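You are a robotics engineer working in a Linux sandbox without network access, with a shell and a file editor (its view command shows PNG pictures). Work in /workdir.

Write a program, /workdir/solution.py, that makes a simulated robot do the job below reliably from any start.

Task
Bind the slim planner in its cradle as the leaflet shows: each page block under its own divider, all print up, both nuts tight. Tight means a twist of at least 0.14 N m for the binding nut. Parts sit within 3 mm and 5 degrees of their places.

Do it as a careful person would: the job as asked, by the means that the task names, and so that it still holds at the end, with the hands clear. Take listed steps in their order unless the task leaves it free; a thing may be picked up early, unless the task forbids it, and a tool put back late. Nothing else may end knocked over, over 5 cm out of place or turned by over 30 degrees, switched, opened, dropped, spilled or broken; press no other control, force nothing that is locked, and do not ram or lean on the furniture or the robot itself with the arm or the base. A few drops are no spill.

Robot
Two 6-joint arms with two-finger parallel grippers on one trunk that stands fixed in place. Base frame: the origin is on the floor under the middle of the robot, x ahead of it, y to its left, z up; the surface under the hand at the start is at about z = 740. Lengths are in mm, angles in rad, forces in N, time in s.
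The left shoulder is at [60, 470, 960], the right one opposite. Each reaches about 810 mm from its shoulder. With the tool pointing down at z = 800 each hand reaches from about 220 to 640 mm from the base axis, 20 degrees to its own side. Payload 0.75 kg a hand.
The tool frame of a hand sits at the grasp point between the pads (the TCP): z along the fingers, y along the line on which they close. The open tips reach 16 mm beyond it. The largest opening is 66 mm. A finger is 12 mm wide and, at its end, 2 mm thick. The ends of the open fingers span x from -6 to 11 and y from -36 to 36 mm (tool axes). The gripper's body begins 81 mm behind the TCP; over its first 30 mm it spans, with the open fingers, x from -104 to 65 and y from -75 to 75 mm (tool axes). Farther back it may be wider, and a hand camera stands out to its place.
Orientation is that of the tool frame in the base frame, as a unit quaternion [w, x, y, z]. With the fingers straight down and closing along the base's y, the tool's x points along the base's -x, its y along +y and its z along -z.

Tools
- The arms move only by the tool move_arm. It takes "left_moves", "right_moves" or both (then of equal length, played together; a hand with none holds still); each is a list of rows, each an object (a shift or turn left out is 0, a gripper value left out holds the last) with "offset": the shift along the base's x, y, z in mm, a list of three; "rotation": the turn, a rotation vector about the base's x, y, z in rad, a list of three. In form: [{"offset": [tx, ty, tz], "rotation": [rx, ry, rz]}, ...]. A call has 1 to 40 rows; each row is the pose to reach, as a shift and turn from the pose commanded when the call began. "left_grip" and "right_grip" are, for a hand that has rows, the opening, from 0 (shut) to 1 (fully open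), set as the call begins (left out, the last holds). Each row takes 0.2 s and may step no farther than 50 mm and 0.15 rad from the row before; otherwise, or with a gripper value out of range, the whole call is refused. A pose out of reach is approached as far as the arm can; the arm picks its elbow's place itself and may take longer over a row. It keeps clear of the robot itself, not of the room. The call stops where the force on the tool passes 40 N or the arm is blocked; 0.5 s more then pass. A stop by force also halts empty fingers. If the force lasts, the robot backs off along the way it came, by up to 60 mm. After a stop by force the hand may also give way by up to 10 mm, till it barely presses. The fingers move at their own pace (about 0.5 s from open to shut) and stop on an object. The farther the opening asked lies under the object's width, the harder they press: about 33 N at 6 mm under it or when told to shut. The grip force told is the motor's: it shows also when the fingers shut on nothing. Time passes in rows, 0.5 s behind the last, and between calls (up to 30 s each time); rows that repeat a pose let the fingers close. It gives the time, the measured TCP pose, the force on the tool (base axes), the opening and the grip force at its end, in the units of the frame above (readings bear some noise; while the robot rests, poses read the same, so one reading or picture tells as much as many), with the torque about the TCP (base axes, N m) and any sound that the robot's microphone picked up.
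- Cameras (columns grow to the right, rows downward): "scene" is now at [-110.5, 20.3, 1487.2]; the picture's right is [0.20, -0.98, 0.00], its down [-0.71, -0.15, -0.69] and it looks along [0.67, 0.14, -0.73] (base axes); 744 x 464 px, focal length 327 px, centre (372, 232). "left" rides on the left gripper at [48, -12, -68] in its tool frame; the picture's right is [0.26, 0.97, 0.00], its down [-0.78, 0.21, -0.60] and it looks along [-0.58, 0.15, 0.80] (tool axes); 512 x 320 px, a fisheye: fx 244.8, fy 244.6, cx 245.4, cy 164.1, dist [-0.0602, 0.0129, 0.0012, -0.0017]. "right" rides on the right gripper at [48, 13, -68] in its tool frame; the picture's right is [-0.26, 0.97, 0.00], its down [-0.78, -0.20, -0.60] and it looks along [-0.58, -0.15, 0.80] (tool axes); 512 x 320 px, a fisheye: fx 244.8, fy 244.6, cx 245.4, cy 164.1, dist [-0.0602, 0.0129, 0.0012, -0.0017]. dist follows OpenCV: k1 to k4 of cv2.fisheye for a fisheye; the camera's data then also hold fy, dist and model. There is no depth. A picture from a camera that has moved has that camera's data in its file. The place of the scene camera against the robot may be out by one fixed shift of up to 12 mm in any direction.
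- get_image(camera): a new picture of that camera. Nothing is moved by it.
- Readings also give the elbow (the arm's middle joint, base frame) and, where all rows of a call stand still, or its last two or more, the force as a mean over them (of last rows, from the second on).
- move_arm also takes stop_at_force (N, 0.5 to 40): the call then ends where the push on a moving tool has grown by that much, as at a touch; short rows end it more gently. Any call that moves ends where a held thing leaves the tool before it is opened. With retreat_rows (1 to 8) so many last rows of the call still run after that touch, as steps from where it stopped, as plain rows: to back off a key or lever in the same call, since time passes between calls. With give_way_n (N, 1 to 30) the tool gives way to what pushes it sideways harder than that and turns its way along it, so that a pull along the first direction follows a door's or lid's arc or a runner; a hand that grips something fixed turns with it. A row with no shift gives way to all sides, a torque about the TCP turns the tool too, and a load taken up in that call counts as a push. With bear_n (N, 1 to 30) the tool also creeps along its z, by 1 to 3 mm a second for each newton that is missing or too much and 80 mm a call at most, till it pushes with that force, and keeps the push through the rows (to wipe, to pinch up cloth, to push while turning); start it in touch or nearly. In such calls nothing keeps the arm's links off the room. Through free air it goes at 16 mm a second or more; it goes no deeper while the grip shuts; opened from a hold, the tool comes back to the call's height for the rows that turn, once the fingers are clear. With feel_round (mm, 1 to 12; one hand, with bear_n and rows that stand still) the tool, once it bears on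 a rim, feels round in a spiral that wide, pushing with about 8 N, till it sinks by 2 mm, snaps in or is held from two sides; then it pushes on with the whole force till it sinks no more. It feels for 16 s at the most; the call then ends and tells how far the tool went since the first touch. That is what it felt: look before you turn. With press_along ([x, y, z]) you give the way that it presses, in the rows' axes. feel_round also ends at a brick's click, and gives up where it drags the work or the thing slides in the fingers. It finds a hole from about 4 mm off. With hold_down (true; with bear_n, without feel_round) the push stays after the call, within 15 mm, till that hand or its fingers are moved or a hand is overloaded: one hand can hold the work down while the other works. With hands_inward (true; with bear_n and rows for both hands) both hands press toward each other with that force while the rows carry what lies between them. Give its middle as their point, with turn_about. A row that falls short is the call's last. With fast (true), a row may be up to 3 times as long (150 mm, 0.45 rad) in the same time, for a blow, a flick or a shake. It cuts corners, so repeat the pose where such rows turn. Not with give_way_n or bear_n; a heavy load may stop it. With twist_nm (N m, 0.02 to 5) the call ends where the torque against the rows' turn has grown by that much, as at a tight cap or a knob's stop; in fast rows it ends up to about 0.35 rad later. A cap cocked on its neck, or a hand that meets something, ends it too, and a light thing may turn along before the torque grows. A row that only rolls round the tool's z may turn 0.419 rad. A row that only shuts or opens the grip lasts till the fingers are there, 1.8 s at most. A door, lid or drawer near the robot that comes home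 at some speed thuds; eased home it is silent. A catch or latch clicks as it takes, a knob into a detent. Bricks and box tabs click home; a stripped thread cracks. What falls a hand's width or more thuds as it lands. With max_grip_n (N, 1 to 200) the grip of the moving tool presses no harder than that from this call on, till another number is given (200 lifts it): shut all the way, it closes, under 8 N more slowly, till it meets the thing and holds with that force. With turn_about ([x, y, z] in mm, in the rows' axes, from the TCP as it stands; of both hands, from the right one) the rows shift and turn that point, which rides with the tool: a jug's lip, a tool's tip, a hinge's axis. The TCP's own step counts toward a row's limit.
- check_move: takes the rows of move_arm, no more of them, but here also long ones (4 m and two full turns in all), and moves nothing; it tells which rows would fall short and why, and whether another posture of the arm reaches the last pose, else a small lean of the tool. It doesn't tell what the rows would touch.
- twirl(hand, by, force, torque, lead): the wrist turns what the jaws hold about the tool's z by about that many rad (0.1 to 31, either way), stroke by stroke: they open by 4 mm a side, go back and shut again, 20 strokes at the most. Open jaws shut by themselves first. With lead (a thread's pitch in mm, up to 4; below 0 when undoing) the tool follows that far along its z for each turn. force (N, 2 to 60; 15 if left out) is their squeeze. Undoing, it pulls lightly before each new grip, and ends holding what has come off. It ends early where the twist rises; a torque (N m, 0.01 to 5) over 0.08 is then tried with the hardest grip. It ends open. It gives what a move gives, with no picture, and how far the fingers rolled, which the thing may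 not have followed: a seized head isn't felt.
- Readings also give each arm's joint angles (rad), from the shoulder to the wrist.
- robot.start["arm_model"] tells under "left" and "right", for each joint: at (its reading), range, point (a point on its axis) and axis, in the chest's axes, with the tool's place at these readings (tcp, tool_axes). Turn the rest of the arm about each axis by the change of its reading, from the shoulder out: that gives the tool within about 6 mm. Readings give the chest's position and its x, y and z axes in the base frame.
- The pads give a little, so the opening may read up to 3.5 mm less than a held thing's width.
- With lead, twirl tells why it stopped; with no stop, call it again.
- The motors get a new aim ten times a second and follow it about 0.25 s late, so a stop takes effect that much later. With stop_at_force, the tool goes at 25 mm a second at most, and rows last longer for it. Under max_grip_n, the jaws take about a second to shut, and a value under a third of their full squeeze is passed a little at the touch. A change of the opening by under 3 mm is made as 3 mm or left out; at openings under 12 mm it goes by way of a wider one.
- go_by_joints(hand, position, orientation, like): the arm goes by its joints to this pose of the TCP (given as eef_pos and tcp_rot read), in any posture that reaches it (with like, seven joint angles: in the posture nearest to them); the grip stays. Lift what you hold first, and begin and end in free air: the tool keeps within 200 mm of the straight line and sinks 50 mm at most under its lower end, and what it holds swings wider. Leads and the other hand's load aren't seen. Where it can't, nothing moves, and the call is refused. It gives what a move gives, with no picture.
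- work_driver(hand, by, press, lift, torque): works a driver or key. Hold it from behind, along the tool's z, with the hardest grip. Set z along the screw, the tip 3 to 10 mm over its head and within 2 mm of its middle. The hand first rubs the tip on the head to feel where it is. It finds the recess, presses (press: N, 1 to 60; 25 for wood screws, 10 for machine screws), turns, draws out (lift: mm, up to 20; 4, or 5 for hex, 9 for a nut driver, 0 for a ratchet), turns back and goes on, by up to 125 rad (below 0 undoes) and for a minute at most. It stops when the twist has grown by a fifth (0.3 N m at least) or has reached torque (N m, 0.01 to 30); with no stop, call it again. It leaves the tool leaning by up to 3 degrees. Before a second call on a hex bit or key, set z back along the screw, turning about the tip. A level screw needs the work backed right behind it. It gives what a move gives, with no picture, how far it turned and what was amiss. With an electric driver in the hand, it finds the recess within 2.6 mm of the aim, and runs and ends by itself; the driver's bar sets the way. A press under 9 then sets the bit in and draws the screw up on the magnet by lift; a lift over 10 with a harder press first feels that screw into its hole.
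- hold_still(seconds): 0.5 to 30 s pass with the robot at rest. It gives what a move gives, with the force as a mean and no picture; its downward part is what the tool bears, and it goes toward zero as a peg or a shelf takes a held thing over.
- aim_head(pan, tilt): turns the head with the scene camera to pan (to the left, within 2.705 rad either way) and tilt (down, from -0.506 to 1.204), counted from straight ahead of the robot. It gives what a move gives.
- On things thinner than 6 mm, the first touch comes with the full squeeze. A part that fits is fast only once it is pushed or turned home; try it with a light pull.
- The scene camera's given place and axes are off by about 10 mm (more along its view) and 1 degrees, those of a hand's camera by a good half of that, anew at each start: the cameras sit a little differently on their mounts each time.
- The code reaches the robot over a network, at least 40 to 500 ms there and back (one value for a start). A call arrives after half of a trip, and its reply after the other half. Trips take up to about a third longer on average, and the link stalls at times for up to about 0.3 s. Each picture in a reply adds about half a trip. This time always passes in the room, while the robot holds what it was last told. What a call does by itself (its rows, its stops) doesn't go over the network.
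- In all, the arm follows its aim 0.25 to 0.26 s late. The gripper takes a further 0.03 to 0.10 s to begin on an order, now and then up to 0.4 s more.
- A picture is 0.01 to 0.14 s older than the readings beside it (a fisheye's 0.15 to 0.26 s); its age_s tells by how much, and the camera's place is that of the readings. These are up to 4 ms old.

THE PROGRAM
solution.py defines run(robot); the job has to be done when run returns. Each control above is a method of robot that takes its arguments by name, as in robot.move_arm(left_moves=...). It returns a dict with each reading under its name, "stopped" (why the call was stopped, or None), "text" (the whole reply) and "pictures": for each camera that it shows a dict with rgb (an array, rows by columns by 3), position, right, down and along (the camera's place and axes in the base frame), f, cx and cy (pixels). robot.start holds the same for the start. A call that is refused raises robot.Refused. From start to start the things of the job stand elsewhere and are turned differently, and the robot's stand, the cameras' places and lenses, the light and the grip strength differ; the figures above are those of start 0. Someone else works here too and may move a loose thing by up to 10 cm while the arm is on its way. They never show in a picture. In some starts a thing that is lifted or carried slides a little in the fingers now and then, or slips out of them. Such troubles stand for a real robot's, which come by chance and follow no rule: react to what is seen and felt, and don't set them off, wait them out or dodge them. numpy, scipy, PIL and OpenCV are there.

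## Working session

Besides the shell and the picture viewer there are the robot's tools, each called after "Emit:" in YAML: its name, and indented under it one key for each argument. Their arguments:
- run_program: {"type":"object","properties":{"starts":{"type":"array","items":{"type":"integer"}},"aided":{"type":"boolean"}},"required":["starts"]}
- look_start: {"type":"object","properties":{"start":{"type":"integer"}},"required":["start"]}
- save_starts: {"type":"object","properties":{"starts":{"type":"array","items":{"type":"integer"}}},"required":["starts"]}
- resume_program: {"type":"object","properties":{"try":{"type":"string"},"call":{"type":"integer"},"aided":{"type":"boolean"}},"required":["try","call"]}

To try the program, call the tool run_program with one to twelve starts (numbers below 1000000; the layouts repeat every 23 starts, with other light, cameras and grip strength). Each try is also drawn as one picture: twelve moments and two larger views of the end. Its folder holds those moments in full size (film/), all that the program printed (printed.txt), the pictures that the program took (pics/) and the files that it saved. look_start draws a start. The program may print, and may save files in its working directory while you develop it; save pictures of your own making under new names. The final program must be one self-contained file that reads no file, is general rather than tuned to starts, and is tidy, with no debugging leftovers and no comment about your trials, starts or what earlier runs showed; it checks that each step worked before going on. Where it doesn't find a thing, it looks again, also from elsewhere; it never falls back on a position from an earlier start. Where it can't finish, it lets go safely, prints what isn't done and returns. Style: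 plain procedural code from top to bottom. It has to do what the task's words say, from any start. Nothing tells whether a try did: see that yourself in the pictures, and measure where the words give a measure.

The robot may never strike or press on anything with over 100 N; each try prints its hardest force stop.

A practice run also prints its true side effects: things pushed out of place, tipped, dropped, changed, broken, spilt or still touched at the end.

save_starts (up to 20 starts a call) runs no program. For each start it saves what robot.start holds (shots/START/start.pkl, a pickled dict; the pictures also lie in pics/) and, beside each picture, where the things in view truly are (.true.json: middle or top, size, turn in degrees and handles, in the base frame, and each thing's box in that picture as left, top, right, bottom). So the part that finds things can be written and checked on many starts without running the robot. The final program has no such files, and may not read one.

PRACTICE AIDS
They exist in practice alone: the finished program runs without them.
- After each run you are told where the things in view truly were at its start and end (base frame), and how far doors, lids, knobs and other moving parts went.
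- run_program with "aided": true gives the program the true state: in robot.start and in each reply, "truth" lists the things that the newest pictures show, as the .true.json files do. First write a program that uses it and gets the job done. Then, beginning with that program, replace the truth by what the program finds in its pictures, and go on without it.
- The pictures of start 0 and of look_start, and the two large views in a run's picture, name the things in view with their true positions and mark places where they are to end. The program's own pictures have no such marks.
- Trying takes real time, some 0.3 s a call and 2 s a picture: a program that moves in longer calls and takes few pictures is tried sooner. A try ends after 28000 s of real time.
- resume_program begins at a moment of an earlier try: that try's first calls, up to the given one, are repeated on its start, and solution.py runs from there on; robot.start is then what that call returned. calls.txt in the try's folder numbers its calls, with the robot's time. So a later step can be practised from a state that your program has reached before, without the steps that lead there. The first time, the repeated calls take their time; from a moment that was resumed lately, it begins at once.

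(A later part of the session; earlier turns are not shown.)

```bash
cd /workdir; cat src/c_sight.py
```

```text
# ---------------------------------------------------------------- pictures

HUES = dict(pink=(353, 22, 0.28), yellow=(50, 14, 0.52), green=(106, 28, 0.3), teal=(173, 20, 0.38), blue=(212, 16, 0.27))
PAINTS = dict(pink=(230, 100, 120), yellow=(250, 210, 40), green=(80, 190, 60), teal=(20, 130, 115), blue=(90, 150, 220))
FINGER_HULL = np.array([[-1.2, 0, 15.6], [8.6, 0, 15.6], [8.6, 2, 15.6], [-1.2, 2, 15.6], [-9, 2, -6], [-18, 3, -40],
                        [-20, 3, -75], [13, 0, -40], [15, -1, -75], [14, 13, -10], [24, 26, -40], [26, 40, -75]])


def project(view, points):
    """The pixels of points given in the camera's axes."""
    lens = view.lens
    if 'dist' not in lens:
        return points[..., :2] / np.maximum(points[..., 2:], 1) * lens['f'] + [lens['cx'], lens['cy']]
    radius = np.hypot(points[..., 0], points[..., 1]) + 1e-9
    angle = np.arctan2(radius, points[..., 2])
    bent = angle * np.polyval([*lens['dist'][::-1], 1], np.minimum(angle, 1.5) ** 2)
    return points[..., :2] * (bent / radius)[..., None] * [lens['f'], lens['fy']] + [lens['cx'], lens['cy']]


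def sample(image, pixels):
    return map_coordinates(image, [pixels[..., 1], pixels[..., 0]], order=1, cval=0.0)


def make_view(picture, camera):
    """A picture with its camera's pose, its maps of the parts' colours, and the map of where it shows the room."""
    rgb = np.asarray(picture['rgb'], np.float32)
    hue, saturation, _ = cv2.split(cv2.cvtColor(cv2.GaussianBlur(rgb, (0, 0), 0.7) / 255, cv2.COLOR_RGB2HSV))
    brightest, dullest = rgb.max(axis=2), rgb.min(axis=2)
    maps = {'white': np.clip((dullest - 110) / 50, 0, 1) * (saturation < 0.27)}
    deep = np.clip((saturation - 0.62) / 0.15, 0, 1) * (np.abs(hue - 38) < 26) * (brightest > 25)
    shining = np.clip((hue - 41) / 4, 0, 1) * (hue < 70) * (saturation > 0.3) * (brightest > 170)
    maps['brass'] = np.max([deep, shining, np.clip((rgb[..., :2].min(axis=2) - 225) / 15, 0, 1)], axis=0)
    for colour, (middle, spread, least) in HUES.items():
        strength = (brightest - dullest) * (np.abs((hue - middle + 180) % 360 - 180) < spread) * (saturation > least)
        maps[colour] = np.minimum(strength / np.maximum(cv2.dilate(cv2.blur(strength, (3, 3)), np.ones((11, 11))), 30), 1)
    clear = np.zeros(rgb.shape[:2], np.float32)
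    clear[3:-3, 3:-3] = 1
    return SimpleNamespace(lens=picture, rgb=rgb, camera=camera, clear=clear, maps=maps)


def look(arm):
    """A view from a hand's camera once that has come to rest, with the fingers and the lens's rim masked."""
    order(arm, 'hold_still', seconds=0.5)
    view = make_view(arm.robot.get_image(camera=arm.name)['pictures'][arm.name], tool_pose(arm) @ arm.mount)
    view.arm, view.joints, view.opening = arm, arm.joints.copy(), arm.opening
    mask_fingers(view)
    return view


def mask_fingers(view):
    rows, columns = np.indices(view.clear.shape)
    view.clear[np.hypot(columns - view.lens['cx'], rows - view.lens['cy']) > 242] = 0
    for side in (-1, 1):
        corners = apply(inverse(view.arm.mount), (FINGER_HULL + [0, view.opening / 2, 0]) * [1, side, 1])
        outline = cv2.convexHull(np.round(project(view, corners)).astype(np.int32))
        cv2.fillPoly(view.clear, [outline], 0)
        cv2.polylines(view.clear, [outline], True, 0, 7)


# ---------------------------------------------------------------- fitting outlines to edges

def find_edges(view, image, pose, points, along, outward, window, least):
    """Where a grey image falls, or a coloured one changes, most steeply across an outline, given in the camera's axes by pose.

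    Gives the pixels, the directions across the outline, and which of the points were found."""
    pixels = project(view, apply(pose, points))
    tangent = project(view, apply(pose, points + 0.1 * along)) - pixels
    across = tangent[:, ::-1] * [1, -1] / (np.linalg.norm(tangent, axis=1, keepdims=True) + 1e-9)
    across *= np.sign(np.sum(across * (project(view, apply(pose, points + 0.1 * outward)) - pixels), axis=1))[:, None]
    steps = np.arange(-window - 3, window + 3.01, 0.25)
    profiles = [sample(layer, pixels[:, None] + across[:, None] * steps[:, None]) for layer in np.atleast_3d(image).transpose(2, 0, 1)]
    fall = -4 * gaussian_filter1d(profiles, 3, axis=2, order=1, mode='nearest')
    fall = fall[0] if len(fall) == 1 else np.linalg.norm(fall, axis=0)
    each, peak = np.arange(len(points)), fall[:, 12:-12].argmax(axis=1) + 12
    before, top, after = fall[each, peak - 1], fall[each, peak], fall[each, peak + 1]
    found = (top > least) & (top >= before) & (top >= after)
    finer = np.clip((after - before) / (2 * (2 * top - before - after) + 1e-9), -1, 1)
    return pixels + across * (steps[peak] + finer / 4)[:, None], across, found


def misses(view, pose, points, edges, across):
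    return np.sum((edges - project(view, apply(pose, points))) * across, axis=1)


def solve(residuals, start, sigma, soft, rounds=6):
    """Robust least squares, with the unknowns held to about sigma round zero.

    Gives the unknowns, the residuals, and the information that the residuals hold on the unknowns."""
    unknowns, sigma = np.array(start, float), np.array(sigma, float)
    for _ in range(rounds):
        now = residuals(unknowns)
        slope = np.array([residuals(unknowns + 1e-5 * unit) - now for unit in np.eye(len(sigma))]).T / 1e-5
        weighted = slope / (1 + (now / soft) ** 2)[:, None]
        information = weighted.T @ slope
        unknowns -= np.linalg.solve(information + np.diag(sigma ** -2), weighted.T @ now + unknowns / sigma ** 2)
    return unknowns, residuals(unknowns), information


def finger_outline(opening):
    """Points on the fingers' outline as the hand's camera sees it, with their directions along it and outward."""
    rows = [([x, 0, 15.6], [1, 0, 0], [0, 0, 1]) for x in np.linspace(1.3, 6.1, 4)]
    rows += [([-1.2 - 0.36 * t, 0.1 * t, 15.6 - t], [-0.36, 0.1, -1], [-1, -0.3, 0]) for t in np.arange(2, 26, 2)]
    rows += [([8.6 + 0.2 * t, 1.96 + 0.43 * t, 15.6 - t], [0.2, 0.43, -1], [0.5, 1, 0.5]) for t in np.arange(2, 20, 1.5)]
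    one = np.array(rows, float)
    one[:, 0, 1] += opening / 2
    return np.concatenate([one, one * [1, -1, 1]]).transpose(1, 0, 2)


def fit_mount(arm, views):
    """Finds how the camera sits on the hand from views of the fingers at several openings; tells whether it did."""
    outlines = [finger_outline(view.opening) for view in views]
    images = [-view.rgb.mean(axis=2) for view in views]
    best = None
    for start in itertools.product((0, -6, 6), (0, -6, 6), (0, -8, 8)):
        change = np.r_[start, 0, 0, 0]
        for window in (16, 10, 5, 2.5):
            edges = [find_edges(view, image, inverse(arm.mount @ twist(change)), *outline, window, 12)
                     for view, image, outline in zip(views, images, outlines)]

            def residuals(six):
                pose = inverse(arm.mount @ twist(six))
                return np.concatenate([misses(view, pose, outline[0], pixels, across)[found] / 0.5
                                       for view, outline, (pixels, across, found) in zip(views, outlines, edges)])

            change, left, information = solve(residuals, change, [8] * 3 + [0.01] * 3, window / 3)
        share = np.sum(np.abs(left) < 1.2) / sum(len(outline[0]) for outline in outlines)
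        if best is None or share > best[0]:
            best = share, change, information
        if share > 0.8:
            break
    if best[0] < 0.6:
        return False
    arm.finger_fit = arm.mount = arm.mount @ twist(best[1])
    arm.finger_weight = weigher(best[2], [0.1] * 3 + [0.0005] * 3, [8] * 3 + [0.01] * 3)
    return True


def weigher(information, floor, ceiling):
    """The matrix that turns errors into standard deviations, which are kept between floor and ceiling."""
    spread = np.linalg.inv(information + np.diag(np.power(ceiling, -2.0))) + np.diag(np.square(floor))
    return np.linalg.inv(np.linalg.cholesky(spread))


# ---------------------------------------------------------------- the sheets
# A sheet's pose lies in the middle of its printed face, with x along it and y toward its holes.

POST_SPAN, HOLE_RADIUS, POST_HEIGHT = 100.0, 3.25, 48.0
PAGE = (-71.0, 61.0, -24.2, 10.8)
TAB_LENGTH, TAB_WIDTH = 34.0, 8.0


def oblong(left, right, low, high):
    """Points on an oblong's sides, each with its outward direction."""
    rows = [([x, y, 0], [0, out, 0]) for y, out in ((low, -1), (high, 1)) for x in np.arange(left + 4, right - 3.9, 3.5)]
    return rows + [([x, y, 0], [out, 0, 0]) for x, out in ((left, -1), (right, 1)) for y in np.arange(low + 3, high - 2.9, 2.5)]


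def make_sheet(name, colour, size, tab=None):
    length, width, thickness = size
    holes = np.array([[x, 21.0 if 'cover' in name else 17.5, 0.0] for x in (-POST_SPAN / 2, POST_SPAN / 2)])
    spokes = [turn('z', angle)[:3, 0] for angle in np.arange(14) * np.pi / 7]
    features = {'rim': oblong(-length / 2, length / 2, -width / 2, width / 2)}
    if tab is not None:
        features['rim'] = [(at, out) for at, out in features['rim'] if out[1] >= 0 or abs(at[0] - tab) > TAB_LENGTH / 2 + 3]
    if 'block' in name:
        features = {'rim': [(at, out) for at, out in features['rim'] if out[1] >= 0], 'page': oblong(*PAGE)}
    if name != 'back cover':
        features['hole'] = [(hole + HOLE_RADIUS * spoke, -spoke) for hole in holes for spoke in spokes]
    points, outward = np.array(sum(features.values(), []), float).transpose(1, 0, 2)
    kind = np.array([kind for kind, rows in features.items() for _ in rows])
    return SimpleNamespace(name=name, colour=colour, length=length, width=width, thickness=thickness, tab=tab, holes=holes,
                           points=points, outward=outward, kind=kind, pose=None)


def leaflet_order():
    """The sheets from the bottom of the planner to its top."""
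    sheets = [make_sheet('back cover', 'teal', (156, 60, 3))]
    for colour, tab in (('pink', -54), ('yellow', -18), ('green', 18), ('blue', 54)):
        sheets += [make_sheet(colour + ' block', colour, (148, 51, 7)), make_sheet(colour + ' divider', colour, (148, 51, 2), tab)]
    return sheets + [make_sheet('front cover', 'teal', (156, 60, 3))]


def pattern(sheet, x, y):
    """How much the sheet's colour, and white, speak for it at these places of its face."""
    beyond = np.maximum(np.abs(x) - sheet.length / 2, np.abs(y) - sheet.width / 2)
    if sheet.tab is not None:
        beyond = np.minimum(beyond, np.maximum(np.abs(x - sheet.tab) - TAB_LENGTH / 2, np.abs(y + sheet.width / 2) - TAB_WIDTH))
    colour = np.clip(-beyond, -1, 1) * (beyond < 9)
    colour[np.hypot(np.abs(x) - POST_SPAN / 2, y - sheet.holes[0, 1]) < HOLE_RADIUS] = -4
    if 'block' not in sheet.name:
        return {sheet.colour: colour, 'white': np.minimum(colour, 0)}
    page = (x > PAGE[0]) & (x < PAGE[1]) & (y > PAGE[2]) & (y < PAGE[3])
    return {sheet.colour: np.where(page, -0.7, np.where(colour > 0, 2 * colour, colour)), 'white': np.where(page, 0.7, -0.3 * np.abs(colour))}


def search(view, sheet, guess, reach, swing, allowed=None):
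    """The level pose within reach (mm) and swing (rad) of guess that suits the sheet's colours best, and how well (0 to 1).

    With allowed, only those places count for which it gives true."""
    cell, half = (2.0, 46) if reach < 150 else (3.0, 31)
    count = int(reach / cell) + half
    x, y = np.meshgrid(*[np.arange(-count, count + 1) * cell] * 2, indexing='ij')
    places = np.stack([x, y, 0 * x], axis=-1) + guess[:3, 3]
    pixels = project(view, apply(inverse(view.camera), places))
    clear = sample(view.clear, pixels) * (allowed(places) if allowed else True)
    middle = np.s_[count - half:count + half + 1, count - half:count + half + 1]
    maps, best = {}, (-np.inf,)
    for angle in heading(guess) + np.linspace(-swing, swing, 2 * int(swing / 0.06) + 1):
        cos, sin = np.cos(angle), np.sin(angle)
        weights = pattern(sheet, cos * x[middle] + sin * y[middle], cos * y[middle] - sin * x[middle])
        maps = maps or {name: sample(view.maps[name], pixels) * clear for name in weights}
        score = sum(cv2.matchTemplate(maps[name], weight.astype(np.float32), cv2.TM_CCORR) for name, weight in weights.items())
        i, j = np.unravel_index(score.argmax(), score.shape)
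        if score[i, j] > best[0]:
            best = score[i, j], i, j, angle, sum(np.maximum(weight, 0) for weight in weights.values())
    score, i, j, angle, wanted = best
    seen = max(np.sum(wanted * clear[i:i + 2 * half + 1, j:j + 2 * half + 1]), 0.45 * wanted.sum())
    return shift(*places[i + half, j + half]) @ turn('z', angle), score / seen


def contrast(view, sheet):
    """An image in which the sheet is bright against its holes and what lies round it."""
    if sheet.name == 'front cover':
        return view.rgb[..., 1] - np.minimum(view.rgb[..., 0], view.rgb[..., 2])
    paint = np.subtract(PAINTS[sheet.colour], np.mean(PAINTS[sheet.colour]))
    return view.rgb @ np.float32(paint / np.linalg.norm(paint))


def fit_sheet(view, sheet, guess, sigma, windows=(9, 5, 3, 2)):
    """Fits the sheet's outline and holes, with its pose held to about sigma (in its own axes) round guess.

    Gives the pose, the share of the outline in view that agrees, the same for the holes, and the information on the pose."""
    start, change, on_page = inverse(view.camera) @ guess, np.zeros(7), sheet.kind == 'page'
    along = np.cross(sheet.outward, [0, 0, 1])
    layers = [(~on_page, contrast(view, sheet))] + [(on_page, view.rgb.min(axis=2))] * int(on_page.any())
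    pixels, across, found = np.zeros((len(along), 2)), np.zeros((len(along), 2)), np.zeros(len(along), bool)
    for window in windows:
        pose = start @ twist(change)
        for own, image in layers:
            pixels[own], across[own], found[own] = find_edges(view, image, pose, sheet.points[own], along[own],
                                                              sheet.outward[own], window, 4)
        expected = project(view, apply(pose, sheet.points))
        flank = -misses(view, pose, sheet.points - [0, 0, sheet.thickness], expected, across)
        shown = (sample(view.clear, expected) > 0.99) & ((flank < 0.7) | (sheet.kind != 'rim'))
        used = shown & found

        def residuals(seven):
            return (misses(view, start @ twist(seven), sheet.points[used], pixels[used], across[used]) - seven[6]) / 0.5

        change, left, information = solve(residuals, change, [*sigma, 0.3], window / 2.5)
    good = np.zeros(len(used), bool)
    good[used] = np.abs(left) < 1.8
    information = information[:6, :6] - np.outer(information[6, :6], information[6, :6]) / (information[6, 6] + 0.3 ** -2)
    return SimpleNamespace(pose=guess @ twist(change), share=good.sum() / max(shown.sum(), 0.4 * len(shown)),
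                           holes=np.sum(good & (sheet.kind == 'hole')) / 28, information=information)


def covers(thing, places, margin=0.0):
    """Which of the places lie over or under a flat, oblong thing."""
    return (np.abs(apply(inverse(thing.pose), places)[..., :2]) < np.add([thing.length / 2, thing.width / 2], margin)).all(axis=-1)


def sight(view, sheet, guess, reach, swing, sigma, allowed=None):
    """Searches for a sheet and fits it, either way round. Gives the fit, or None if the view does not show it well."""
    pose, score = search(view, sheet, guess, reach, swing, allowed)
    if score < 0.35:
        return None
    fits = [fit_sheet(view, sheet, pose @ turn('z', angle), sigma) for angle in (0, np.pi)]
    fit = fits[1] if fits[1].holes > fits[0].holes + 0.3 else fits[0]
    return fit if fit.share > 0.7 else None


# ---------------------------------------------------------------- the nuts
# A nut's pose lies in its middle, with z along its bore.

NUT_RADIUS, NUT_HEIGHT, BORE_RADIUS = 10.0, 10.0, 2.5
SPOKES = np.array([turn('z', angle)[:3, 0] for angle in np.arange(28) * np.pi / 14])


def brass_spots(view, middle, reach, allowed=None):
    """The places within reach of middle where the view shows a patch of brass of a nut's size, the likeliest first."""
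    x, y = np.meshgrid(*[np.arange(-reach - 20, reach + 20.1, 2.0)] * 2, indexing='ij')
    places = np.stack([x, y, 0 * x], axis=-1) + middle
    pixels = project(view, apply(inverse(view.camera), places))
    brass = sample(view.maps['brass'] * view.clear, pixels) * (allowed(places) if allowed else True)
    radius = 2.0 * np.hypot(*np.indices((21, 21)) - 10)
    disc, ring = radius < NUT_RADIUS, (radius > 15) & (radius < 21)
    score = cv2.filter2D(np.float32(brass), -1, disc / disc.sum() - 1.5 * ring / ring.sum())
    peaks = (score > 0.2) & (score == cv2.dilate(score, np.ones((11, 11))))
    return places[peaks][np.argsort(-score[peaks])]


def nut_outline(view, pose):
    """Points on the edges that a nut shows to a view, with their directions along and outward, and which are the bore's."""
    eye = apply(inverse(pose), view.camera[:3, 3])
    up, toward = np.array([0, 0, np.sign(eye[2])]), eye * [1, 1, 0] / np.hypot(*eye[:2])
    sides = SPOKES[(SPOKES @ eye - NUT_RADIUS) > 0.12 * np.linalg.norm(eye)]
    rings = [(SPOKES, NUT_RADIUS, 1), (sides, NUT_RADIUS, -1), (SPOKES[::2] if abs(eye[2]) > 0.3 * np.linalg.norm(eye) else [], BORE_RADIUS, 1)]
    rows = [(radius * spoke + face * up * NUT_HEIGHT / 2, np.cross(spoke, up), spoke + face * up)
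            for spokes, radius, face in rings for spoke in spokes]
    bore = np.arange(len(rows)) >= len(SPOKES) + len(sides)
    if np.hypot(*eye[:2]) > 0.5 * np.linalg.norm(eye):
        angle = np.arccos(NUT_RADIUS / np.hypot(*eye[:2]))
        flanks = [apply(turn('z', side * angle), toward) for side in (-1, 1)]
        rows += [(NUT_RADIUS * flank + z * up, up, flank) for flank in flanks for z in (-2.5, 0, 2.5)]
    return *np.array(rows).transpose(1, 0, 2), np.r_[bore, np.zeros(len(rows) - len(bore), bool)]


def fit_nut(view, guess, sigma, windows=(4, 2.5, 1.5)):
    """Fits a nut's edges, with its pose held to about sigma (in its own axes) round guess.

    Gives the pose, and the share of the edges in view that agrees."""
    start, change, image = inverse(view.camera) @ guess, np.zeros(7), np.dstack([view.rgb, 60 * view.maps['brass']])
    for window in windows:
        points, along, outward, bore = nut_outline(view, guess @ twist(change))
        pixels, across, found = find_edges(view, image, start @ twist(change), points, along, outward, window, 5)
        shown = sample(view.clear, pixels) > 0.99
        used = shown & found

        def residuals(seven):
            return (misses(view, start @ twist(seven), points[used], pixels[used], across[used]) - seven[6] * bore[used]) / 0.5

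        change, left, _ = solve(residuals, change, [*sigma, 0.5], window / 2, rounds=4)
    return SimpleNamespace(pose=guess @ twist(change), share=np.sum(np.abs(left) < 1.5) / max(shown.sum(), 0.5 * len(shown)))


def nut_likeness(view, pose):
    """How well (up to 1) the brass in a view fills a nut's silhouette, keeps within it, and leaves its bore dark."""
    camera = inverse(view.camera) @ pose
    rims = [project(view, apply(camera, NUT_RADIUS * SPOKES + [0, 0, z])) for z in (-NUT_HEIGHT / 2, NUT_HEIGHT / 2)]
    hull = cv2.convexHull(np.float32(np.concatenate(rims)))[:, 0]
    middle = hull.mean(axis=0)
    inside, outside = (sample(view.maps['brass'], middle + (hull - middle) * scale).mean() for scale in (0.85, 1.2))
    face = np.sign(apply(inverse(pose), view.camera[:3, 3])[2]) * NUT_HEIGHT / 2
    bore, ring = (sample(view.rgb[..., 0], project(view, apply(camera, radius * SPOKES + [0, 0, face]))).mean() for radius in (1.2, 5))
    return 0.7 * (inside - outside) + 0.3 * (1 - bore / (ring + 1))


def see_nut(view, spot, floor):
    """The pose of a nut near a spot, be it flat, leaning or on edge, on a surface at about this height; or None."""
    ray, guesses = spot - view.camera[:3, 3], []
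    for lean, count in ((0, 1), (0.55, 12), (1.05, 12), (np.pi / 2, 12)):
        height = floor + NUT_RADIUS * np.sin(lean) + NUT_HEIGHT / 2 * np.cos(lean)
        middle = shift(*spot + ray * (height - spot[2]) / ray[2])
        turns = [turn('z', angle) @ turn('y', lean) for angle in np.arange(count) * 2 * np.pi / count]
        turns.sort(key=lambda turned: -nut_likeness(view, middle @ turned))
        guesses += [max((shift(x, y) @ middle @ turned for x in (-2, -1, 0, 1, 2) for y in (-2, -1, 0, 1, 2)),
                        key=lambda pose: nut_likeness(view, pose)) for turned in turns[:3]]
    fits = [fit_nut(view, guess, [3, 3, 3, *[0.15 if tilt(guess) else 0.002] * 2, 0.001]) for guess in guesses]
    scores = [fit.share + nut_likeness(view, fit.pose) + 0.1 * (tilt(fit.pose) < 0.05) for fit in fits]
    return fits[np.argmax(scores)].pose if max(scores) > 1.1 else None


def see_tip(view, tip):
    """Where the tip of a post lies, from its brass against the cover within 7 mm of this pose; None if it is not seen."""
    x, y = np.meshgrid(*[np.arange(-80, 81) * 0.15] * 2, indexing='ij')
    pixels = project(view, apply(inverse(view.camera) @ tip, np.stack([x, y, 0 * x], axis=-1)))
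    brass = np.clip(sample(view.rgb[..., 0] - view.rgb[..., 2], pixels) / 45, 0, 1)
    eye, middle = apply(inverse(tip), view.camera[:3, 3]), np.s_[47:-47, 47:-47]
    off_axis = np.min([np.hypot(x[middle] - share * eye[0], y[middle] - share * eye[1]) for share in np.arange(1, 10) / eye[2]], axis=0)
    post, ring = off_axis < BORE_RADIUS, (off_axis > BORE_RADIUS) & (off_axis < 4)
    score = cv2.matchTemplate(brass, np.float32(post / post.sum() - ring / ring.sum()), cv2.TM_CCORR)
    i, j = np.unravel_index(score.argmax(), score.shape)
    return tip @ shift(x[i + 33, j + 33], y[i + 33, j + 33]) if score[i, j] > 0.45 else None


def tip_in_bore(view, nut):
    """How bright the middle of the bore is, a little way down, against the nut's face."""
    def brightness(radius, z):
        return sample(view.rgb[..., 0], project(view, apply(inverse(view.camera) @ nut, radius * SPOKES + [0, 0, z]))).mean()

    return brightness(0.7, 0.5) / brightness(4.5, NUT_HEIGHT / 2)


# ---------------------------------------------------------------- calibration

def calibrate(arms, sheets, sightings):
    """Fits the joints' zero errors, the cameras' mounts and the sheets' level poses to all sightings (view, sheet, fit)."""
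    measured = [(inverse(fit.pose) @ view.camera, weigher(fit.information / 3, [0.2] * 3 + [0.002] * 3, [30] * 3 + [0.3] * 3))
                for view, _, fit in sightings]
    views = list({id(view): view for view, _, _ in sightings}.values())
    starts = [sheet.pose for sheet in sheets]

    def residuals(unknowns):
        errors = []
        for arm, own in zip(arms, unknowns[:12 * len(arms)].reshape(-1, 12)):
            arm.zero, arm.mount = own[:6], arm.finger_fit @ twist(own[6:])
            errors.append(arm.finger_weight @ own[6:])
        for sheet, start, own in zip(sheets, starts, unknowns[12 * len(arms):].reshape(-1, 4)):
            sheet.pose = shift(*own[:3]) @ start @ turn('z', own[3])
        for view in views:
            view.camera = forward(view.arm, view.joints + view.arm.zero)[0] @ view.arm.mount
        for (view, sheet, _), (camera, weight) in zip(sightings, measured):
            error = camera @ inverse(view.camera) @ sheet.pose
            rotation = (error[[2, 0, 1], [1, 2, 0]] - error[[1, 2, 0], [2, 0, 1]]) / 2
            errors.append(weight @ np.r_[error[:3, 3], rotation])
        return np.concatenate(errors)

    sigma = ([0.06] * 6 + [8] * 3 + [0.02] * 3) * len(arms) + [40, 40, 10, 0.2] * len(sheets)
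    unknowns = np.zeros(len(sigma))
    for soft in (100, 10, 2.5):
        unknowns, left, _ = solve(residuals, unknowns, sigma, soft, rounds=3)
    return left
```

```bash
cd /workdir; cat src/d_setup.py src/e_sheets.py | head -c 29000
```

```text
# ---------------------------------------------------------------- getting to know the place

TABLE_Z, MAT_Z, SHEET_Z = 740.0, 749.0, 762.0
TRAVEL_Z = 875.0
LOOSE = [10, 10, 10, 0.1, 0.1, 0.1]


def resting_pose(arm):
    return shift(390, 420 * arm.side, 950) @ turn('z', 0.4 * arm.side) @ leaning(0.2)


def overview(robot, pan=0.0, tilt_down=0.85):
    """A view from the head."""
    robot.aim_head(pan=pan, tilt=tilt_down)
    picture = robot.get_image(camera='scene')['pictures']['scene']
    camera = shift(*picture['position'])
    camera[:3, :3] = Rotation.from_matrix(np.c_[picture['right'], picture['down'], picture['along']]).as_matrix()
    return make_view(picture, camera)


def find_board(view):
    """The binding board, as the largest dark patch that the table surrounds."""
    x, y = np.meshgrid(np.arange(240, 900, 2.0), np.arange(-560, 560, 2.0), indexing='ij')
    places = np.stack([x, y, 0 * x + MAT_Z], axis=-1)
    light = sample(view.rgb[..., 0] + view.rgb[..., 1], project(view, apply(inverse(view.camera), places)))
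    dark = cv2.morphologyEx(np.uint8(light < 0.55 * np.percentile(light, 70)), cv2.MORPH_OPEN, np.ones((3, 3)))
    count, labels = cv2.connectedComponents(dark, connectivity=4)
    sizes = np.bincount(labels.ravel(), minlength=count)
    sizes[np.r_[0, labels[0], labels[-1], labels[:, 0], labels[:, -1]]] = 0
    if sizes.max() < 12000:
        return None
    middle, size, angle = cv2.minAreaRect(np.float32(places[labels == sizes.argmax()][:, :2]))
    angle = np.radians(angle if size[0] > size[1] else angle + 90)
    return SimpleNamespace(pose=shift(*middle, MAT_Z) @ turn('z', angle), length=max(size), width=min(size))


def find_layout(robot, sheets):
    """Gives the board and sets the sheets' rough poses, from the head's camera."""
    for pan, tilt_down in ((0, 0.85), (0.15, 0.75), (-0.15, 0.95), (0, 0.7)):
        view = overview(robot, pan, tilt_down)
        board, found = find_board(view), []
        for sheet in sheets if board else []:
            sheet.pose, score = search(view, sheet, at_height(board.pose, SHEET_Z), 420, np.pi, lambda places: covers(
                board, places, 25) & ~np.any([covers(other, places) for other in found], axis=0))
            if score > 0.45:
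                found.append(sheet)
        if len(found) == len(sheets):
            return board
    raise Trouble('the board with all its sheets is not to be seen')


def study_fingers(arm):
    """Looks at the fingers against the bare table, to learn how the camera sits."""
    for x, y in ((290, 330), (300, 450), (280, 240)):
        travel(arm, shift(x, y * arm.side, 840) @ turn('z', np.pi) @ leaning(0.43))
        views = []
        for opening in (28, 46, FULL_OPENING):
            set_grip(arm, opening)
            views.append(look(arm))
        if fit_mount(arm, views):
            return
    raise Trouble(f'the {arm.name} camera does not show its fingers')


def reachable(arm, tool, spare=0.12):
    """The pose, drawn toward the shoulder as far as it takes to be within reach, or None."""
    inward = (arm.shoulder - tool[:3, 3]) * [1, 1, 0]
    poses = (shift(*inward * distance / np.linalg.norm(inward)) @ tool for distance in range(0, 240, 3))
    return next((pose for pose in poses if in_reach(arm, pose, spare)), None)


def bearing(arm, pose):
    """The direction from the shoulder to a pose."""
    return np.arctan2(*(pose[:3, 3] - arm.shoulder)[1::-1])


def viewpoint(arm, pose, pitch, roll, yaw):
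    """A tool pose whose camera stands over a place, or as near to that as the arm reaches."""
    tool = turn('z', bearing(arm, pose) + arm.side * yaw) @ leaning(pitch, arm.side * roll)
    return reachable(arm, at_height(shift(*pose[:3, 3] - (tool @ arm.mount)[:3, 3] * 0.7) @ tool, TRAVEL_Z - 10))


def survey(arm, sheets):
    """Views of the sheets on this arm's side, with the wrist held in varied ways."""
    near = sorted(sheets, key=lambda sheet: np.linalg.norm(sheet.pose[:3, 3] - arm.shoulder))[:7]
    near.sort(key=lambda sheet: -arm.side * sheet.pose[1, 3])
    holds = itertools.cycle([(0.55, 0.1, 0.6), (0.15, -0.15, 0.5), (0.4, 0.2, 1.0), (0.55, -0.2, 0.5), (0.25, 0.1, 1.2)])
    views = []
    for sheet, hold in zip(near + near[::-1], holds):
        tool = viewpoint(arm, sheet.pose, *hold)
        if tool is not None:
            travel(arm, tool)
            views.append(look(arm))
    return views


def learn_from(views, arms, sheets):
    """Finds the sheets in the survey's views and calibrates on them; tells whether that worked."""
    for reach, sigma in ((60, LOOSE), (24, LOOSE), (10, np.multiply(LOOSE, 0.3))):
        sightings = [(view, sheet, sight(view, sheet, sheet.pose, reach, 0.15, sigma)) for view in views for sheet in sheets
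                     if np.linalg.norm((sheet.pose[:3, 3] - view.camera[:3, 3])[:2]) < 160]
        sightings = [sighting for sighting in sightings if sighting[2]]
        for sheet in sheets:
            if any(seen is sheet and np.cos(heading(fit.pose) - heading(sheet.pose)) < 0 for _, seen, fit in sightings):
                sheet.pose = sheet.pose @ turn('z', np.pi)
        sightings = [(view, sheet, fit) for view, sheet, fit in sightings if np.cos(heading(fit.pose) - heading(sheet.pose)) > 0]
        errors = calibrate(arms, sheets, sightings)
        if DEBUG: DEBUG(sightings, errors)
    return min(sum(view.arm is arm for view, _, _ in sightings) for arm in arms) >= 8 and np.median(np.abs(errors)) < 1.5
DEBUG = None


def get_ready(work):
    """Finds the board and the sheets, and calibrates both arms on them."""
    sheets, views = leaflet_order(), []
    for arm in work.arms:
        jump(arm, shift(330, 400 * arm.side, 950) @ turn('z', np.pi) @ leaning(0))
    work.board = find_layout(work.robot, sheets)
    for arm in work.arms:
        study_fingers(arm)
        travel(arm, at_height(tool_pose(arm), 920))
        views += survey(arm, sheets)
        travel(arm, resting_pose(arm))
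    rough = np.mean([sheet.pose[:3, 3] for sheet in sheets], axis=0)
    if not learn_from(views, work.arms, sheets):
        raise Trouble('the arms could not be calibrated')
    work.head_fix = shift(*(np.mean([sheet.pose[:3, 3] for sheet in sheets], axis=0) - rough))
    work.board.pose = work.head_fix @ work.board.pose
    work.back, work.loose = sheets[0], sheets[1:]
    work.rests = [sheet.pose @ shift(z=-sheet.thickness) for sheet in work.loose]


# ---------------------------------------------------------------- keeping clear

FINGER_TIP = np.array([0.0, 0.0, 16.0])
FINGER_POINTS = np.array([[x, y, z] for z, xs, ys in ((16, (-3, 4, 10), (0, 3)), (6, (-6, 3, 11), (0, 7)), (-8, (-10, 2, 14), (1, 13)),
                                                      (-24, (-15, 2, 18), (2, 20))) for x in xs for y in ys])
BODY_POINTS = np.array([[x, y, -81] for x in np.linspace(-104, 65, 12) for y in np.linspace(-75, 75, 11)])


def box(pose, length, width):
    """Something in the way that reaches up to its pose."""
    return SimpleNamespace(pose=pose, length=length, width=width)


def stack_top(work):
    return work.back.pose @ shift(z=sum(sheet.thickness for sheet in work.bound))


def tip_of(arm, post):
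    """Where this arm finds the tip of a post; seen from above, things seem a little higher than they are."""
    return shift(*apply(arm.planner, post + [0, 0, POST_HEIGHT - 1.3]))


def obstacles(work, but=None):
    things = [box(work.back.pose @ shift(z=3), 174, 80), box(stack_top(work), 156, 68)]
    things += [box(work.back.pose @ shift(*post + [0, 0, POST_HEIGHT]), 16, 16) for post in work.back.holes]
    things += [box(rest @ shift(x), 8, 40) for rest in work.rests for x in (-35, 35)]
    things += [nut for nut in work.nuts if nut is not but]
    return things + [box(sheet.pose, sheet.length, sheet.width + 8 * bool(sheet.tab)) for sheet in work.loose if sheet is not but]


def floor_at(work, place):
    """The height of what lies under a place: the stack, the board or the table."""
    if covers(work.back, place):
        return stack_top(work)[2, 3]
    return work.board.pose[2, 3] - (0 if covers(work.board, place) else MAT_Z - TABLE_Z)


def note_nuts(work, view):
    """Brings the list of what may be loose nuts up to date for the ground under a hand's camera."""
    middle, taken = at_height(view.camera, work.board.pose[2, 3] + NUT_HEIGHT)[:3, 3], obstacles(work)
    spots = brass_spots(view, middle, 100, lambda places: ~np.any(
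        [covers(thing, places, 3) for thing in taken if not any(thing is nut for nut in work.nuts)], axis=0))
    hidden = [nut for nut in work.nuts if np.abs(nut.pose[:3, 3] - middle).max() > 90
              or sample(view.clear, project(view, apply(inverse(view.camera), nut.pose[None, :3, 3])))[0] < 1]
    work.nuts = hidden + [box(shift(*spot), 24, 24) for spot in spots]


def is_clear(tool, opening, things):
    """Whether the fingers and the gripper's body keep off these things and off the board."""
    fingers = FINGER_POINTS + [0, opening / 2, 0]
    body = apply(tool, BODY_POINTS)
    points = np.r_[apply(tool, np.r_[fingers, fingers * [1, -1, 1]]), body - [0, 0, 4]]
    return body[:, 2].min() > MAT_Z + 10 and not any(
        np.any(covers(thing, points, 1.0) & (apply(inverse(thing.pose), points)[:, 2] < 0)) for thing in things)


def rise(arm, height=TRAVEL_Z):
    if tool_pose(arm)[2, 3] < height - 8:
        travel(arm, reachable(arm, at_height(tool_pose(arm), height), 0.03))


def hover(work, arm, tool):
    """Goes to a pose from above, once the other arm is out of the way."""
    for other in work.arms:
        if other is not arm:
            park(other)
    if np.linalg.norm(gap(tool, tool_pose(arm))[:2]) > 25 or np.linalg.norm(gap(tool, tool_pose(arm))[3:]) > 0.3:
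        rise(arm)
        travel(arm, reachable(arm, at_height(tool, max(TRAVEL_Z, tool[2, 3])), 0.03))
    travel(arm, reachable(arm, tool, 0.03))


def park(arm):
    if np.linalg.norm(gap(resting_pose(arm), tool_pose(arm))[:3]) > 40:
        rise(arm)
        travel(arm, resting_pose(arm))


def open_hand(arm, opening):
    set_grip(arm, opening)
    arm.source = None


def close_hand(arm, force):
    set_grip(arm, 0, force, wait=6)
    arm.source = tool_pose(arm)


def let_go(work, arm):
    """Puts what the hand may still hold back where it came from, and lifts the open hand clear."""
    for _ in range(3):
        try:
            if arm.source is not None and arm.opening > 5:
                rise(arm)
                jump(arm, reachable(arm, tool_pose(arm)))
                hover(work, arm, shift(z=3) @ arm.source)
            open_hand(arm, max(arm.opening + 10, 30))
            rise(arm)
            return jump(arm, reachable(arm, tool_pose(arm)))
        except Trouble as trouble:
            print(f'While letting go: {trouble}.')


def recover(work, trouble):
    print(f'Trying again: {trouble}.')
    for arm in work.arms:
        let_go(work, arm)


def lower_by_shoulder(arm, drop):
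    """Lowers the tool by the shoulder alone, which keeps it on its arc more truly than any other move."""
    move_joints(arm, np.array([0, drop / -jacobian(arm, arm.joints + arm.zero, tool_pose(arm)[:3, 3])[2, 1], 0, 0, 0, 0]))


def up_the_arc(arm, pose, height):
    """The pose from which lower_by_shoulder leads to this one."""
    arc = jacobian(arm, arm.joints + arm.zero, pose[:3, 3])[:3, 1]
    return shift(*arc / arc[2] * height) @ pose


# ---------------------------------------------------------------- handling the sheets

LYING = [6, 6, 2, 0.003, 0.003, 0.1]
IN_HAND = [4, 1.5, 3, 0.03, 0.08, 0.02]
SHEET_GRIP_N = 14
TRIES = 12


def seat(work, sheet, planner):
    """Where the sheet belongs on top of the stack, with the back cover at the pose planner."""
    return planner @ shift(*work.back.holes[0] - sheet.holes[0] + [0, 0, sheet.thickness]) @ inverse(work.back.pose) @ stack_top(work)


def edge_grips(sheet, room):
    """Ways to take a sheet by its long edges, the best first, as the tool's pose in the sheet's axes.

    The fingertips can go down by room mm from its face."""
    options = itertools.product((1, -1), (6, 13, -4, -14, -24, -34, -44, -52, -60, 24, 36), (0.52, 0.58, 0.35, 0.15),
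                                (0, 0.04, -0.04, 0.08, -0.08, 0.12, -0.12))
    grips = []
    for way, x, pitch, roll in sorted(options, key=lambda o: abs(o[1] - 4) + 40 * abs(o[2] - 0.52) + 300 * abs(o[3])):
        depth = min(max(sheet.thickness + 2.5, 5.5) + 25 * abs(roll), max(room - 2 - 33 * abs(roll), sheet.thickness * (roll == 0)))
        on_tab = sheet.tab is not None and -14 - TAB_LENGTH / 2 < x - way * sheet.tab < 10 + TAB_LENGTH / 2
        if not on_tab and (roll == 0 or depth - 30 * abs(roll) > 3.5):
            grips.append(turn('z', np.pi * (way < 0)) @ shift(x, 0, -depth) @ leaning(pitch, roll) @ shift(*-FINGER_TIP))
    return grips


def ways_to_take(work, sheet, pose):
    """The arms and grips with which the sheet can be taken at this pose."""
    things = obstacles(work, sheet)
    arms = sorted(work.arms, key=lambda arm: np.linalg.norm(pose[:3, 3] - arm.shoulder))
    for grip in edge_grips(sheet, pose[2, 3] - floor_at(work, pose[:3, 3])):
        for arm in arms:
            if in_reach(arm, pose @ grip, 0.04) and is_clear(pose @ grip, FULL_OPENING, things):
                yield arm, grip


def suits_posts(work, arm, sheet, grip, most_roll=0.03):
    """Whether a sheet in this grip can be put over the posts."""
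    tool = seat(work, sheet, work.back.pose) @ grip
    return (abs(grip[2, 1]) < most_roll and abs(apply(grip, FINGER_TIP)[0]) < 26 and grip[0, 0] > 0.82
            and in_reach(arm, tool, 0.08) and in_reach(arm, at_height(tool, TRAVEL_Z), 0.08))


def free_rests(work, sheet):
    """The poses in which the sheet could lie on rests that nothing else takes up, and be bound from there."""
    others = [thing for thing in work.loose + work.nuts if thing is not sheet]
    poses = [rest @ turn('z', angle) @ shift(z=sheet.thickness) for rest in work.rests for angle in (0, np.pi)
             if not any(covers(box(rest, 200, 100), thing.pose[:3, 3]) for thing in others)]
    return [pose for pose in poses if np.linalg.norm(pose[:3, 3] - sheet.pose[:3, 3]) > 1
            and any(suits_posts(work, arm, sheet, grip) for arm, grip in itertools.islice(ways_to_take(work, sheet, pose), 12))]


def best_rest(work, arm, sheet, grip, rests):
    """The one of these rests to which this grip carries the sheet with the least motion, or None."""
    things, start = obstacles(work, sheet), joints_for(arm, sheet.pose @ grip)
    rests = [rest for rest in rests if in_reach(arm, rest @ grip) and is_clear(rest @ grip, FULL_OPENING, things)]
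    return min(rests, key=lambda rest: np.abs(joints_for(arm, rest @ grip) - (arm.joints if start is None else start)).sum(), default=None)


def plan_move(work, sheet):
    """The arm and grip to take a sheet with, and the rest to bring it to first if it cannot go straight to the posts."""
    ways = list(ways_to_take(work, sheet, sheet.pose))
    for arm, grip in ways:
        if suits_posts(work, arm, sheet, grip):
            return arm, grip, None
    rests = free_rests(work, sheet)
    for arm, grip in ways:
        rest = best_rest(work, arm, sheet, grip, rests)
        if rest is not None:
            return arm, grip, rest
    raise Trouble(f'no grip reaches the {sheet.name}')


def see_lying(view, sheet, guess, reach, swing, allowed=None):
    """The pose of a sheet that lies level or, failing that, aslant; None if it is not seen."""
    level_fit, free_fit = (sight(view, sheet, guess, reach, swing, sigma, allowed) for sigma in (LYING, LOOSE))
    if free_fit and (not level_fit or tilt(free_fit.pose) > 0.03 or abs(free_fit.pose[2, 3] - level_fit.pose[2, 3]) > 2):
        return free_fit.pose
    return level_fit and level(level_fit.pose)


def near_board(work, places):
    """Which places lie on or near the board, short of the leaflet behind it."""
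    x, y, _ = np.moveaxis(places - work.board.pose[:3, 3], -1, 0)
    return covers(work.board, places, 130) & ((x < work.board.width / 2 + 30) | (np.abs(y) > 270))


def head_views(work):
    """Views from the head in several directions, with the arms out of the way."""
    for pan, tilt_down in ((0, 0.85), (-0.25, 0.95), (0.25, 0.95)):
        for arm in work.arms:
            park(arm)
        view = overview(work.robot, pan, tilt_down)
        view.camera = work.head_fix @ view.camera
        yield view


def close_views(work, pose):
    """Views of a place from two sides, by the nearer hand."""
    arm = min(work.arms, key=lambda arm: np.linalg.norm(pose[:3, 3] - arm.shoulder))
    open_hand(arm, FULL_OPENING)
    for tool in (viewpoint(arm, pose, 0.5, 0, yaw) for yaw in (0.6, -0.6)):
        if tool is not None:
            hover(work, arm, tool)
            yield look(arm)


def relocate(work, sheet):
    """Looks for a sheet from the head, and then closely."""
    def allowed(places):
        return near_board(work, places)

    for view in head_views(work):
        guesses = [search(view, sheet, at_height(work.board.pose, SHEET_Z), 450, np.pi, allowed),
                   search(view, sheet, work.back.pose @ shift(z=POST_HEIGHT - 10), 60, np.pi, allowed)]
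        for pose, score in sorted(guesses, key=lambda guess: -guess[1]):
            for close in close_views(work, pose) if score > 0.3 else ():
                for height in (0, -10, 10):
                    found = see_lying(close, sheet, shift(z=height) @ pose, 50, np.pi, allowed)
                    if found is not None:
                        sheet.pose = found
                        return
    raise Trouble(f'the {sheet.name} is not to be found')


def approach(work, sheet):
    """Brings an open hand just over the sheet, wherever that lies now. Gives the plan for moving it."""
    for _ in range(6):
        arm, grip, rest = plan_move(work, sheet)
        if arm.opening < FULL_OPENING - 2:
            open_hand(arm, FULL_OPENING)
        hover(work, arm, shift(z=45) @ sheet.pose @ grip)
        for height in (14, None):
            view = look(arm)
            found = see_lying(view, sheet, sheet.pose, 24, 0.3)
            if found is None:
                relocate(work, sheet)
                break
            moved, sheet.pose = np.linalg.norm(gap(found, sheet.pose) * [1, 1, 1, 80, 80, 80]) > 10, found
            note_nuts(work, view)
            if moved or not is_clear(sheet.pose @ grip, FULL_OPENING, work.nuts):
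                break
            if height is None:
                return arm, grip, rest
            above = reachable(arm, shift(z=height) @ sheet.pose @ grip, 0)
            travel(arm, above)
            settle(arm, above, (1.2, 4, 0.02, 0.02))
    raise Trouble(f'the {sheet.name} does not stay in place')


def see_held(arm, sheet, held):
    """The pose of the held sheet in the tool's axes, or None if the hand has lost it."""
    view = look(arm)
    guess = tool_pose(arm) @ held
    if abs(arm.opening - sheet.width) > 5:
        return None
    fit = fit_sheet(view, sheet, guess, IN_HAND, (7, 4, 3, 2))
    if fit.share < 0.8:
        slips = [shift(x, 0, z) @ turn('y', pitch) for x in (0, -7, 7) for z in (0, -4) for pitch in (0, -0.15, 0.15, -0.35, 0.35)]
        fit = max((fit_sheet(view, sheet, guess @ slip, IN_HAND) for slip in slips), key=lambda fit: fit.share + 0.3 * fit.holes)
    return inverse(tool_pose(arm)) @ fit.pose if fit.share > 0.55 else None


def take(arm, sheet, grip):
    """Grips the sheet under the hand and lifts it. Gives its pose in the tool's axes."""
    travel(arm, sheet.pose @ grip)
    settle(arm, sheet.pose @ grip, (1.3, 1.0, 0.015, 0.02))
    close_hand(arm, SHEET_GRIP_N)
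    if abs(arm.opening - sheet.width) > 3:
        raise Trouble(f'the fingers did not get the {sheet.name} by its edges')
    held = inverse(tool_pose(arm)) @ sheet.pose
    rise(arm, tool_pose(arm)[2, 3] + 30)
    return checked_hold(arm, sheet, held)


def checked_hold(arm, sheet, held):
    held = see_held(arm, sheet, held)
    if held is None:
        raise Trouble(f'the {sheet.name} slipped out')
    return held


def lay_down(work, arm, sheet, grip, held, rest):
    """Lays the held sheet on a pair of rests and lets go."""
    hover(work, arm, shift(z=35) @ rest @ grip)
    held = checked_hold(arm, sheet, held)
    tool = reachable(arm, shift(*(rest[:3, 3] - (rest @ grip @ held)[:3, 3]) * [1, 1, 0]) @ rest @ grip, 0)
    for height, tolerance in ((12, (2, 4, 0.03, 0.03)), (1.5, (2.5, 1.5, 0.03, 0.03))):
        travel(arm, shift(z=height) @ tool)
        settle(arm, shift(z=height) @ tool, tolerance, tries=5)
    open_hand(arm, FULL_OPENING)
    sheet.pose = at_height(level(tool_pose(arm) @ held), rest[2, 3])
    rise(arm, tool_pose(arm)[2, 3] + 45)


def see_planner(work, arm):
    """Keeps where this arm finds the back cover from the poses in which it puts sheets on."""
    found = []
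    for x, y, z in ((0, 3, 0), (6, -3, 10)):
        hover(work, arm, work.back.pose @ shift(x, y, POST_HEIGHT + 8 + z) @ leaning(0.52) @ shift(*-FINGER_TIP))
        fit = sight(look(arm), work.back, work.back.pose, 12, 0.1, [4, 4, 1, 0.002, 0.002, 0.05])
        if fit:
            found.append(gap(level(fit.pose), work.back.pose))
    if not found:
        raise Trouble('the back cover is not seen in its cradle')
    change = np.mean(found, axis=0)
    arm.planner = shift(*change[:3]) @ work.back.pose @ turn('z', change[5])


def start_on_posts(arm, sheet, held, tips):
    """Lines the holes up over the posts' tips and dips the sheet. Gives its hold, and whether it went on."""
    holes = shift(0, sheet.holes[0, 1], -sheet.thickness)
    above = up_the_arc(arm, tips, 7)
    for _ in range(4):
        travel(arm, above @ inverse(held @ holes))
        settle(arm, above, (0.5, 2.5, 0.015, 0.008), held @ holes, 25, on_arc=True)
        before, held = held, checked_hold(arm, sheet, held)
        if np.abs(apply(held, sheet.holes) - apply(before, sheet.holes)).max() < 0.9:
            break
    for _ in range(3):
        height = (tool_pose(arm) @ held @ holes)[2, 3] - tips[2, 3]
        if height > -5:
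            lower_by_shoulder(arm, height + 7)
    held = checked_hold(arm, sheet, held)
    ends = apply(inverse(tips) @ tool_pose(arm) @ held, sheet.holes - [0, 0, sheet.thickness])
    return held, ends[:, 2].max() < -3 and np.abs(ends[:, 1]).max() < 4 and abs(ends[:, 0].mean()) < 4


def lower_on_posts(arm, sheet, held, place):
    """Lowers a sheet that is on the posts until the fingertips are near the stack or it catches, and lets go."""
    arm.source, start = None, held
    for _ in range(7):
        height = (tool_pose(arm) @ held)[2, 3] - place[2, 3]
        release = max(0, -apply(inverse(held), FINGER_TIP)[2] - sheet.thickness) + 2
        if height < release + 2:
            break
        travel(arm, shift(z=max(release, height - 11)) @ place @ inverse(start), step=4)
        held = see_held(arm, sheet, held) if height > release + 11 else held
        if held is None or tilt(inverse(start) @ held) > 0.09:
            break
    open_hand(arm, FULL_OPENING)


def thread(work, arm, sheet, held):
    """Puts the held sheet over both posts and lowers it."""
    place, holes = seat(work, sheet, arm.planner), shift(0, sheet.holes[0, 1], -sheet.thickness)
    tips = at_height(place @ holes, tip_of(arm, work.back.holes[0])[2, 3])
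    for x, y in ((0, 0), (0, 0), (1, 0), (-1, 0), (0, 1), (0, -1)):
        hover(work, arm, shift(z=25) @ tips @ inverse(held @ holes))
        held = checked_hold(arm, sheet, held)
        if not suits_posts(work, arm, sheet, inverse(held), 0.08):
            raise Trouble(f'the {sheet.name} has slid in the fingers')
        held, started = start_on_posts(arm, sheet, held, tips @ shift(x, y))
        if started:
            sheet.pose = place
            return lower_on_posts(arm, sheet, held, place)
    raise Trouble(f'the {sheet.name} does not go over the posts')


def shows_on_stack(work, arm, sheet):
    """Whether the sheet, rather than the one before it, is seen in its place on the posts."""
    place, before = seat(work, sheet, arm.planner), ([work.back] + work.bound)[-1]
    if arm.opening < FULL_OPENING - 2:
        open_hand(arm, FULL_OPENING)
    hover(work, arm, at_height(place, arm.planner[2, 3] + POST_HEIGHT + 22) @ shift(6) @ leaning(0.52) @ shift(*-FINGER_TIP))
    view = look(arm)
    pose, score = max((search(view, sheet, shift(z=z) @ place, 12, 0.13) for z in (0, 8, 16, 26)), key=lambda found: found[1])
    off = gap(pose, place)
    if DEBUG: print('   on stack', sheet.name, off[[0, 1, 2, 5]], round(score, 2), round(search(view, before, stack_top(work), 8, 0)[1], 2), end=' ')
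    return score > max(0.3, search(view, before, stack_top(work), 8, 0)[1]) and np.hypot(*off[:2]) < 7 and abs(off[5]) < 0.1


def press_down(work, arm, place):
    """Presses the top sheet down with the shut fingers between the posts. Tells whether it then lies as low as place."""
    tool = place @ shift(0, 15) @ leaning(0.35) @ shift(0, 0, -FINGER_TIP[2])
    hover(work, arm, at_height(tool, tip_of(arm, work.back.holes[0])[2, 3] + 36))
    set_grip(arm, 0)
    travel(arm, shift(z=-3) @ tool, step=5)
    for _ in range(3):
        before = tool_pose(arm)[2, 3]
        lower_by_shoulder(arm, 4)
        height = tool_pose(arm)[2, 3] - tool[2, 3]
        if before - tool_pose(arm)[2, 3] < 1.5 and height < 2.5:
            break
    if DEBUG: print('   touch', round(height, 1))
    rise(arm)
    return height < 2.5


def bind_sheet(work, sheet):
    """Brings a sheet onto the stack, by way of a nearer rest if need be."""
    brought_by = None
    for _ in range(TRIES):
        try:
            if brought_by and shows_on_stack(work, brought_by, sheet):
                if press_down(work, brought_by, seat(work, sheet, brought_by.planner)):
                    work.loose.remove(sheet)
                    work.bound.append(sheet)
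                    return
                raise Trouble(f'the {sheet.name} hangs on the posts')
            brought_by = None
            arm, grip, rest = approach(work, sheet)
            held = take(arm, sheet, grip)
            if rest is None:
                brought_by = arm
                thread(work, arm, sheet, held)
            else:
                lay_down(work, arm, sheet, grip, held, rest)
        except Trouble as trouble:
            recover(work, trouble)
    raise Trouble(f'the {sheet.name} could not be put on the posts')
```

```bash
cd /workdir; cat src/d_setup.py src/e_sheets.py | tail -c +29001; du -sh runs; df -h /workdir | tail -1; free -m
```

```text
1.5G	runs
/dev/vda        252G  2.9G   79G   4% /
               total        used        free      shared  buff/cache   available
Mem:            3984         342        3466          13         399        3641
Swap:              0           0           0
```

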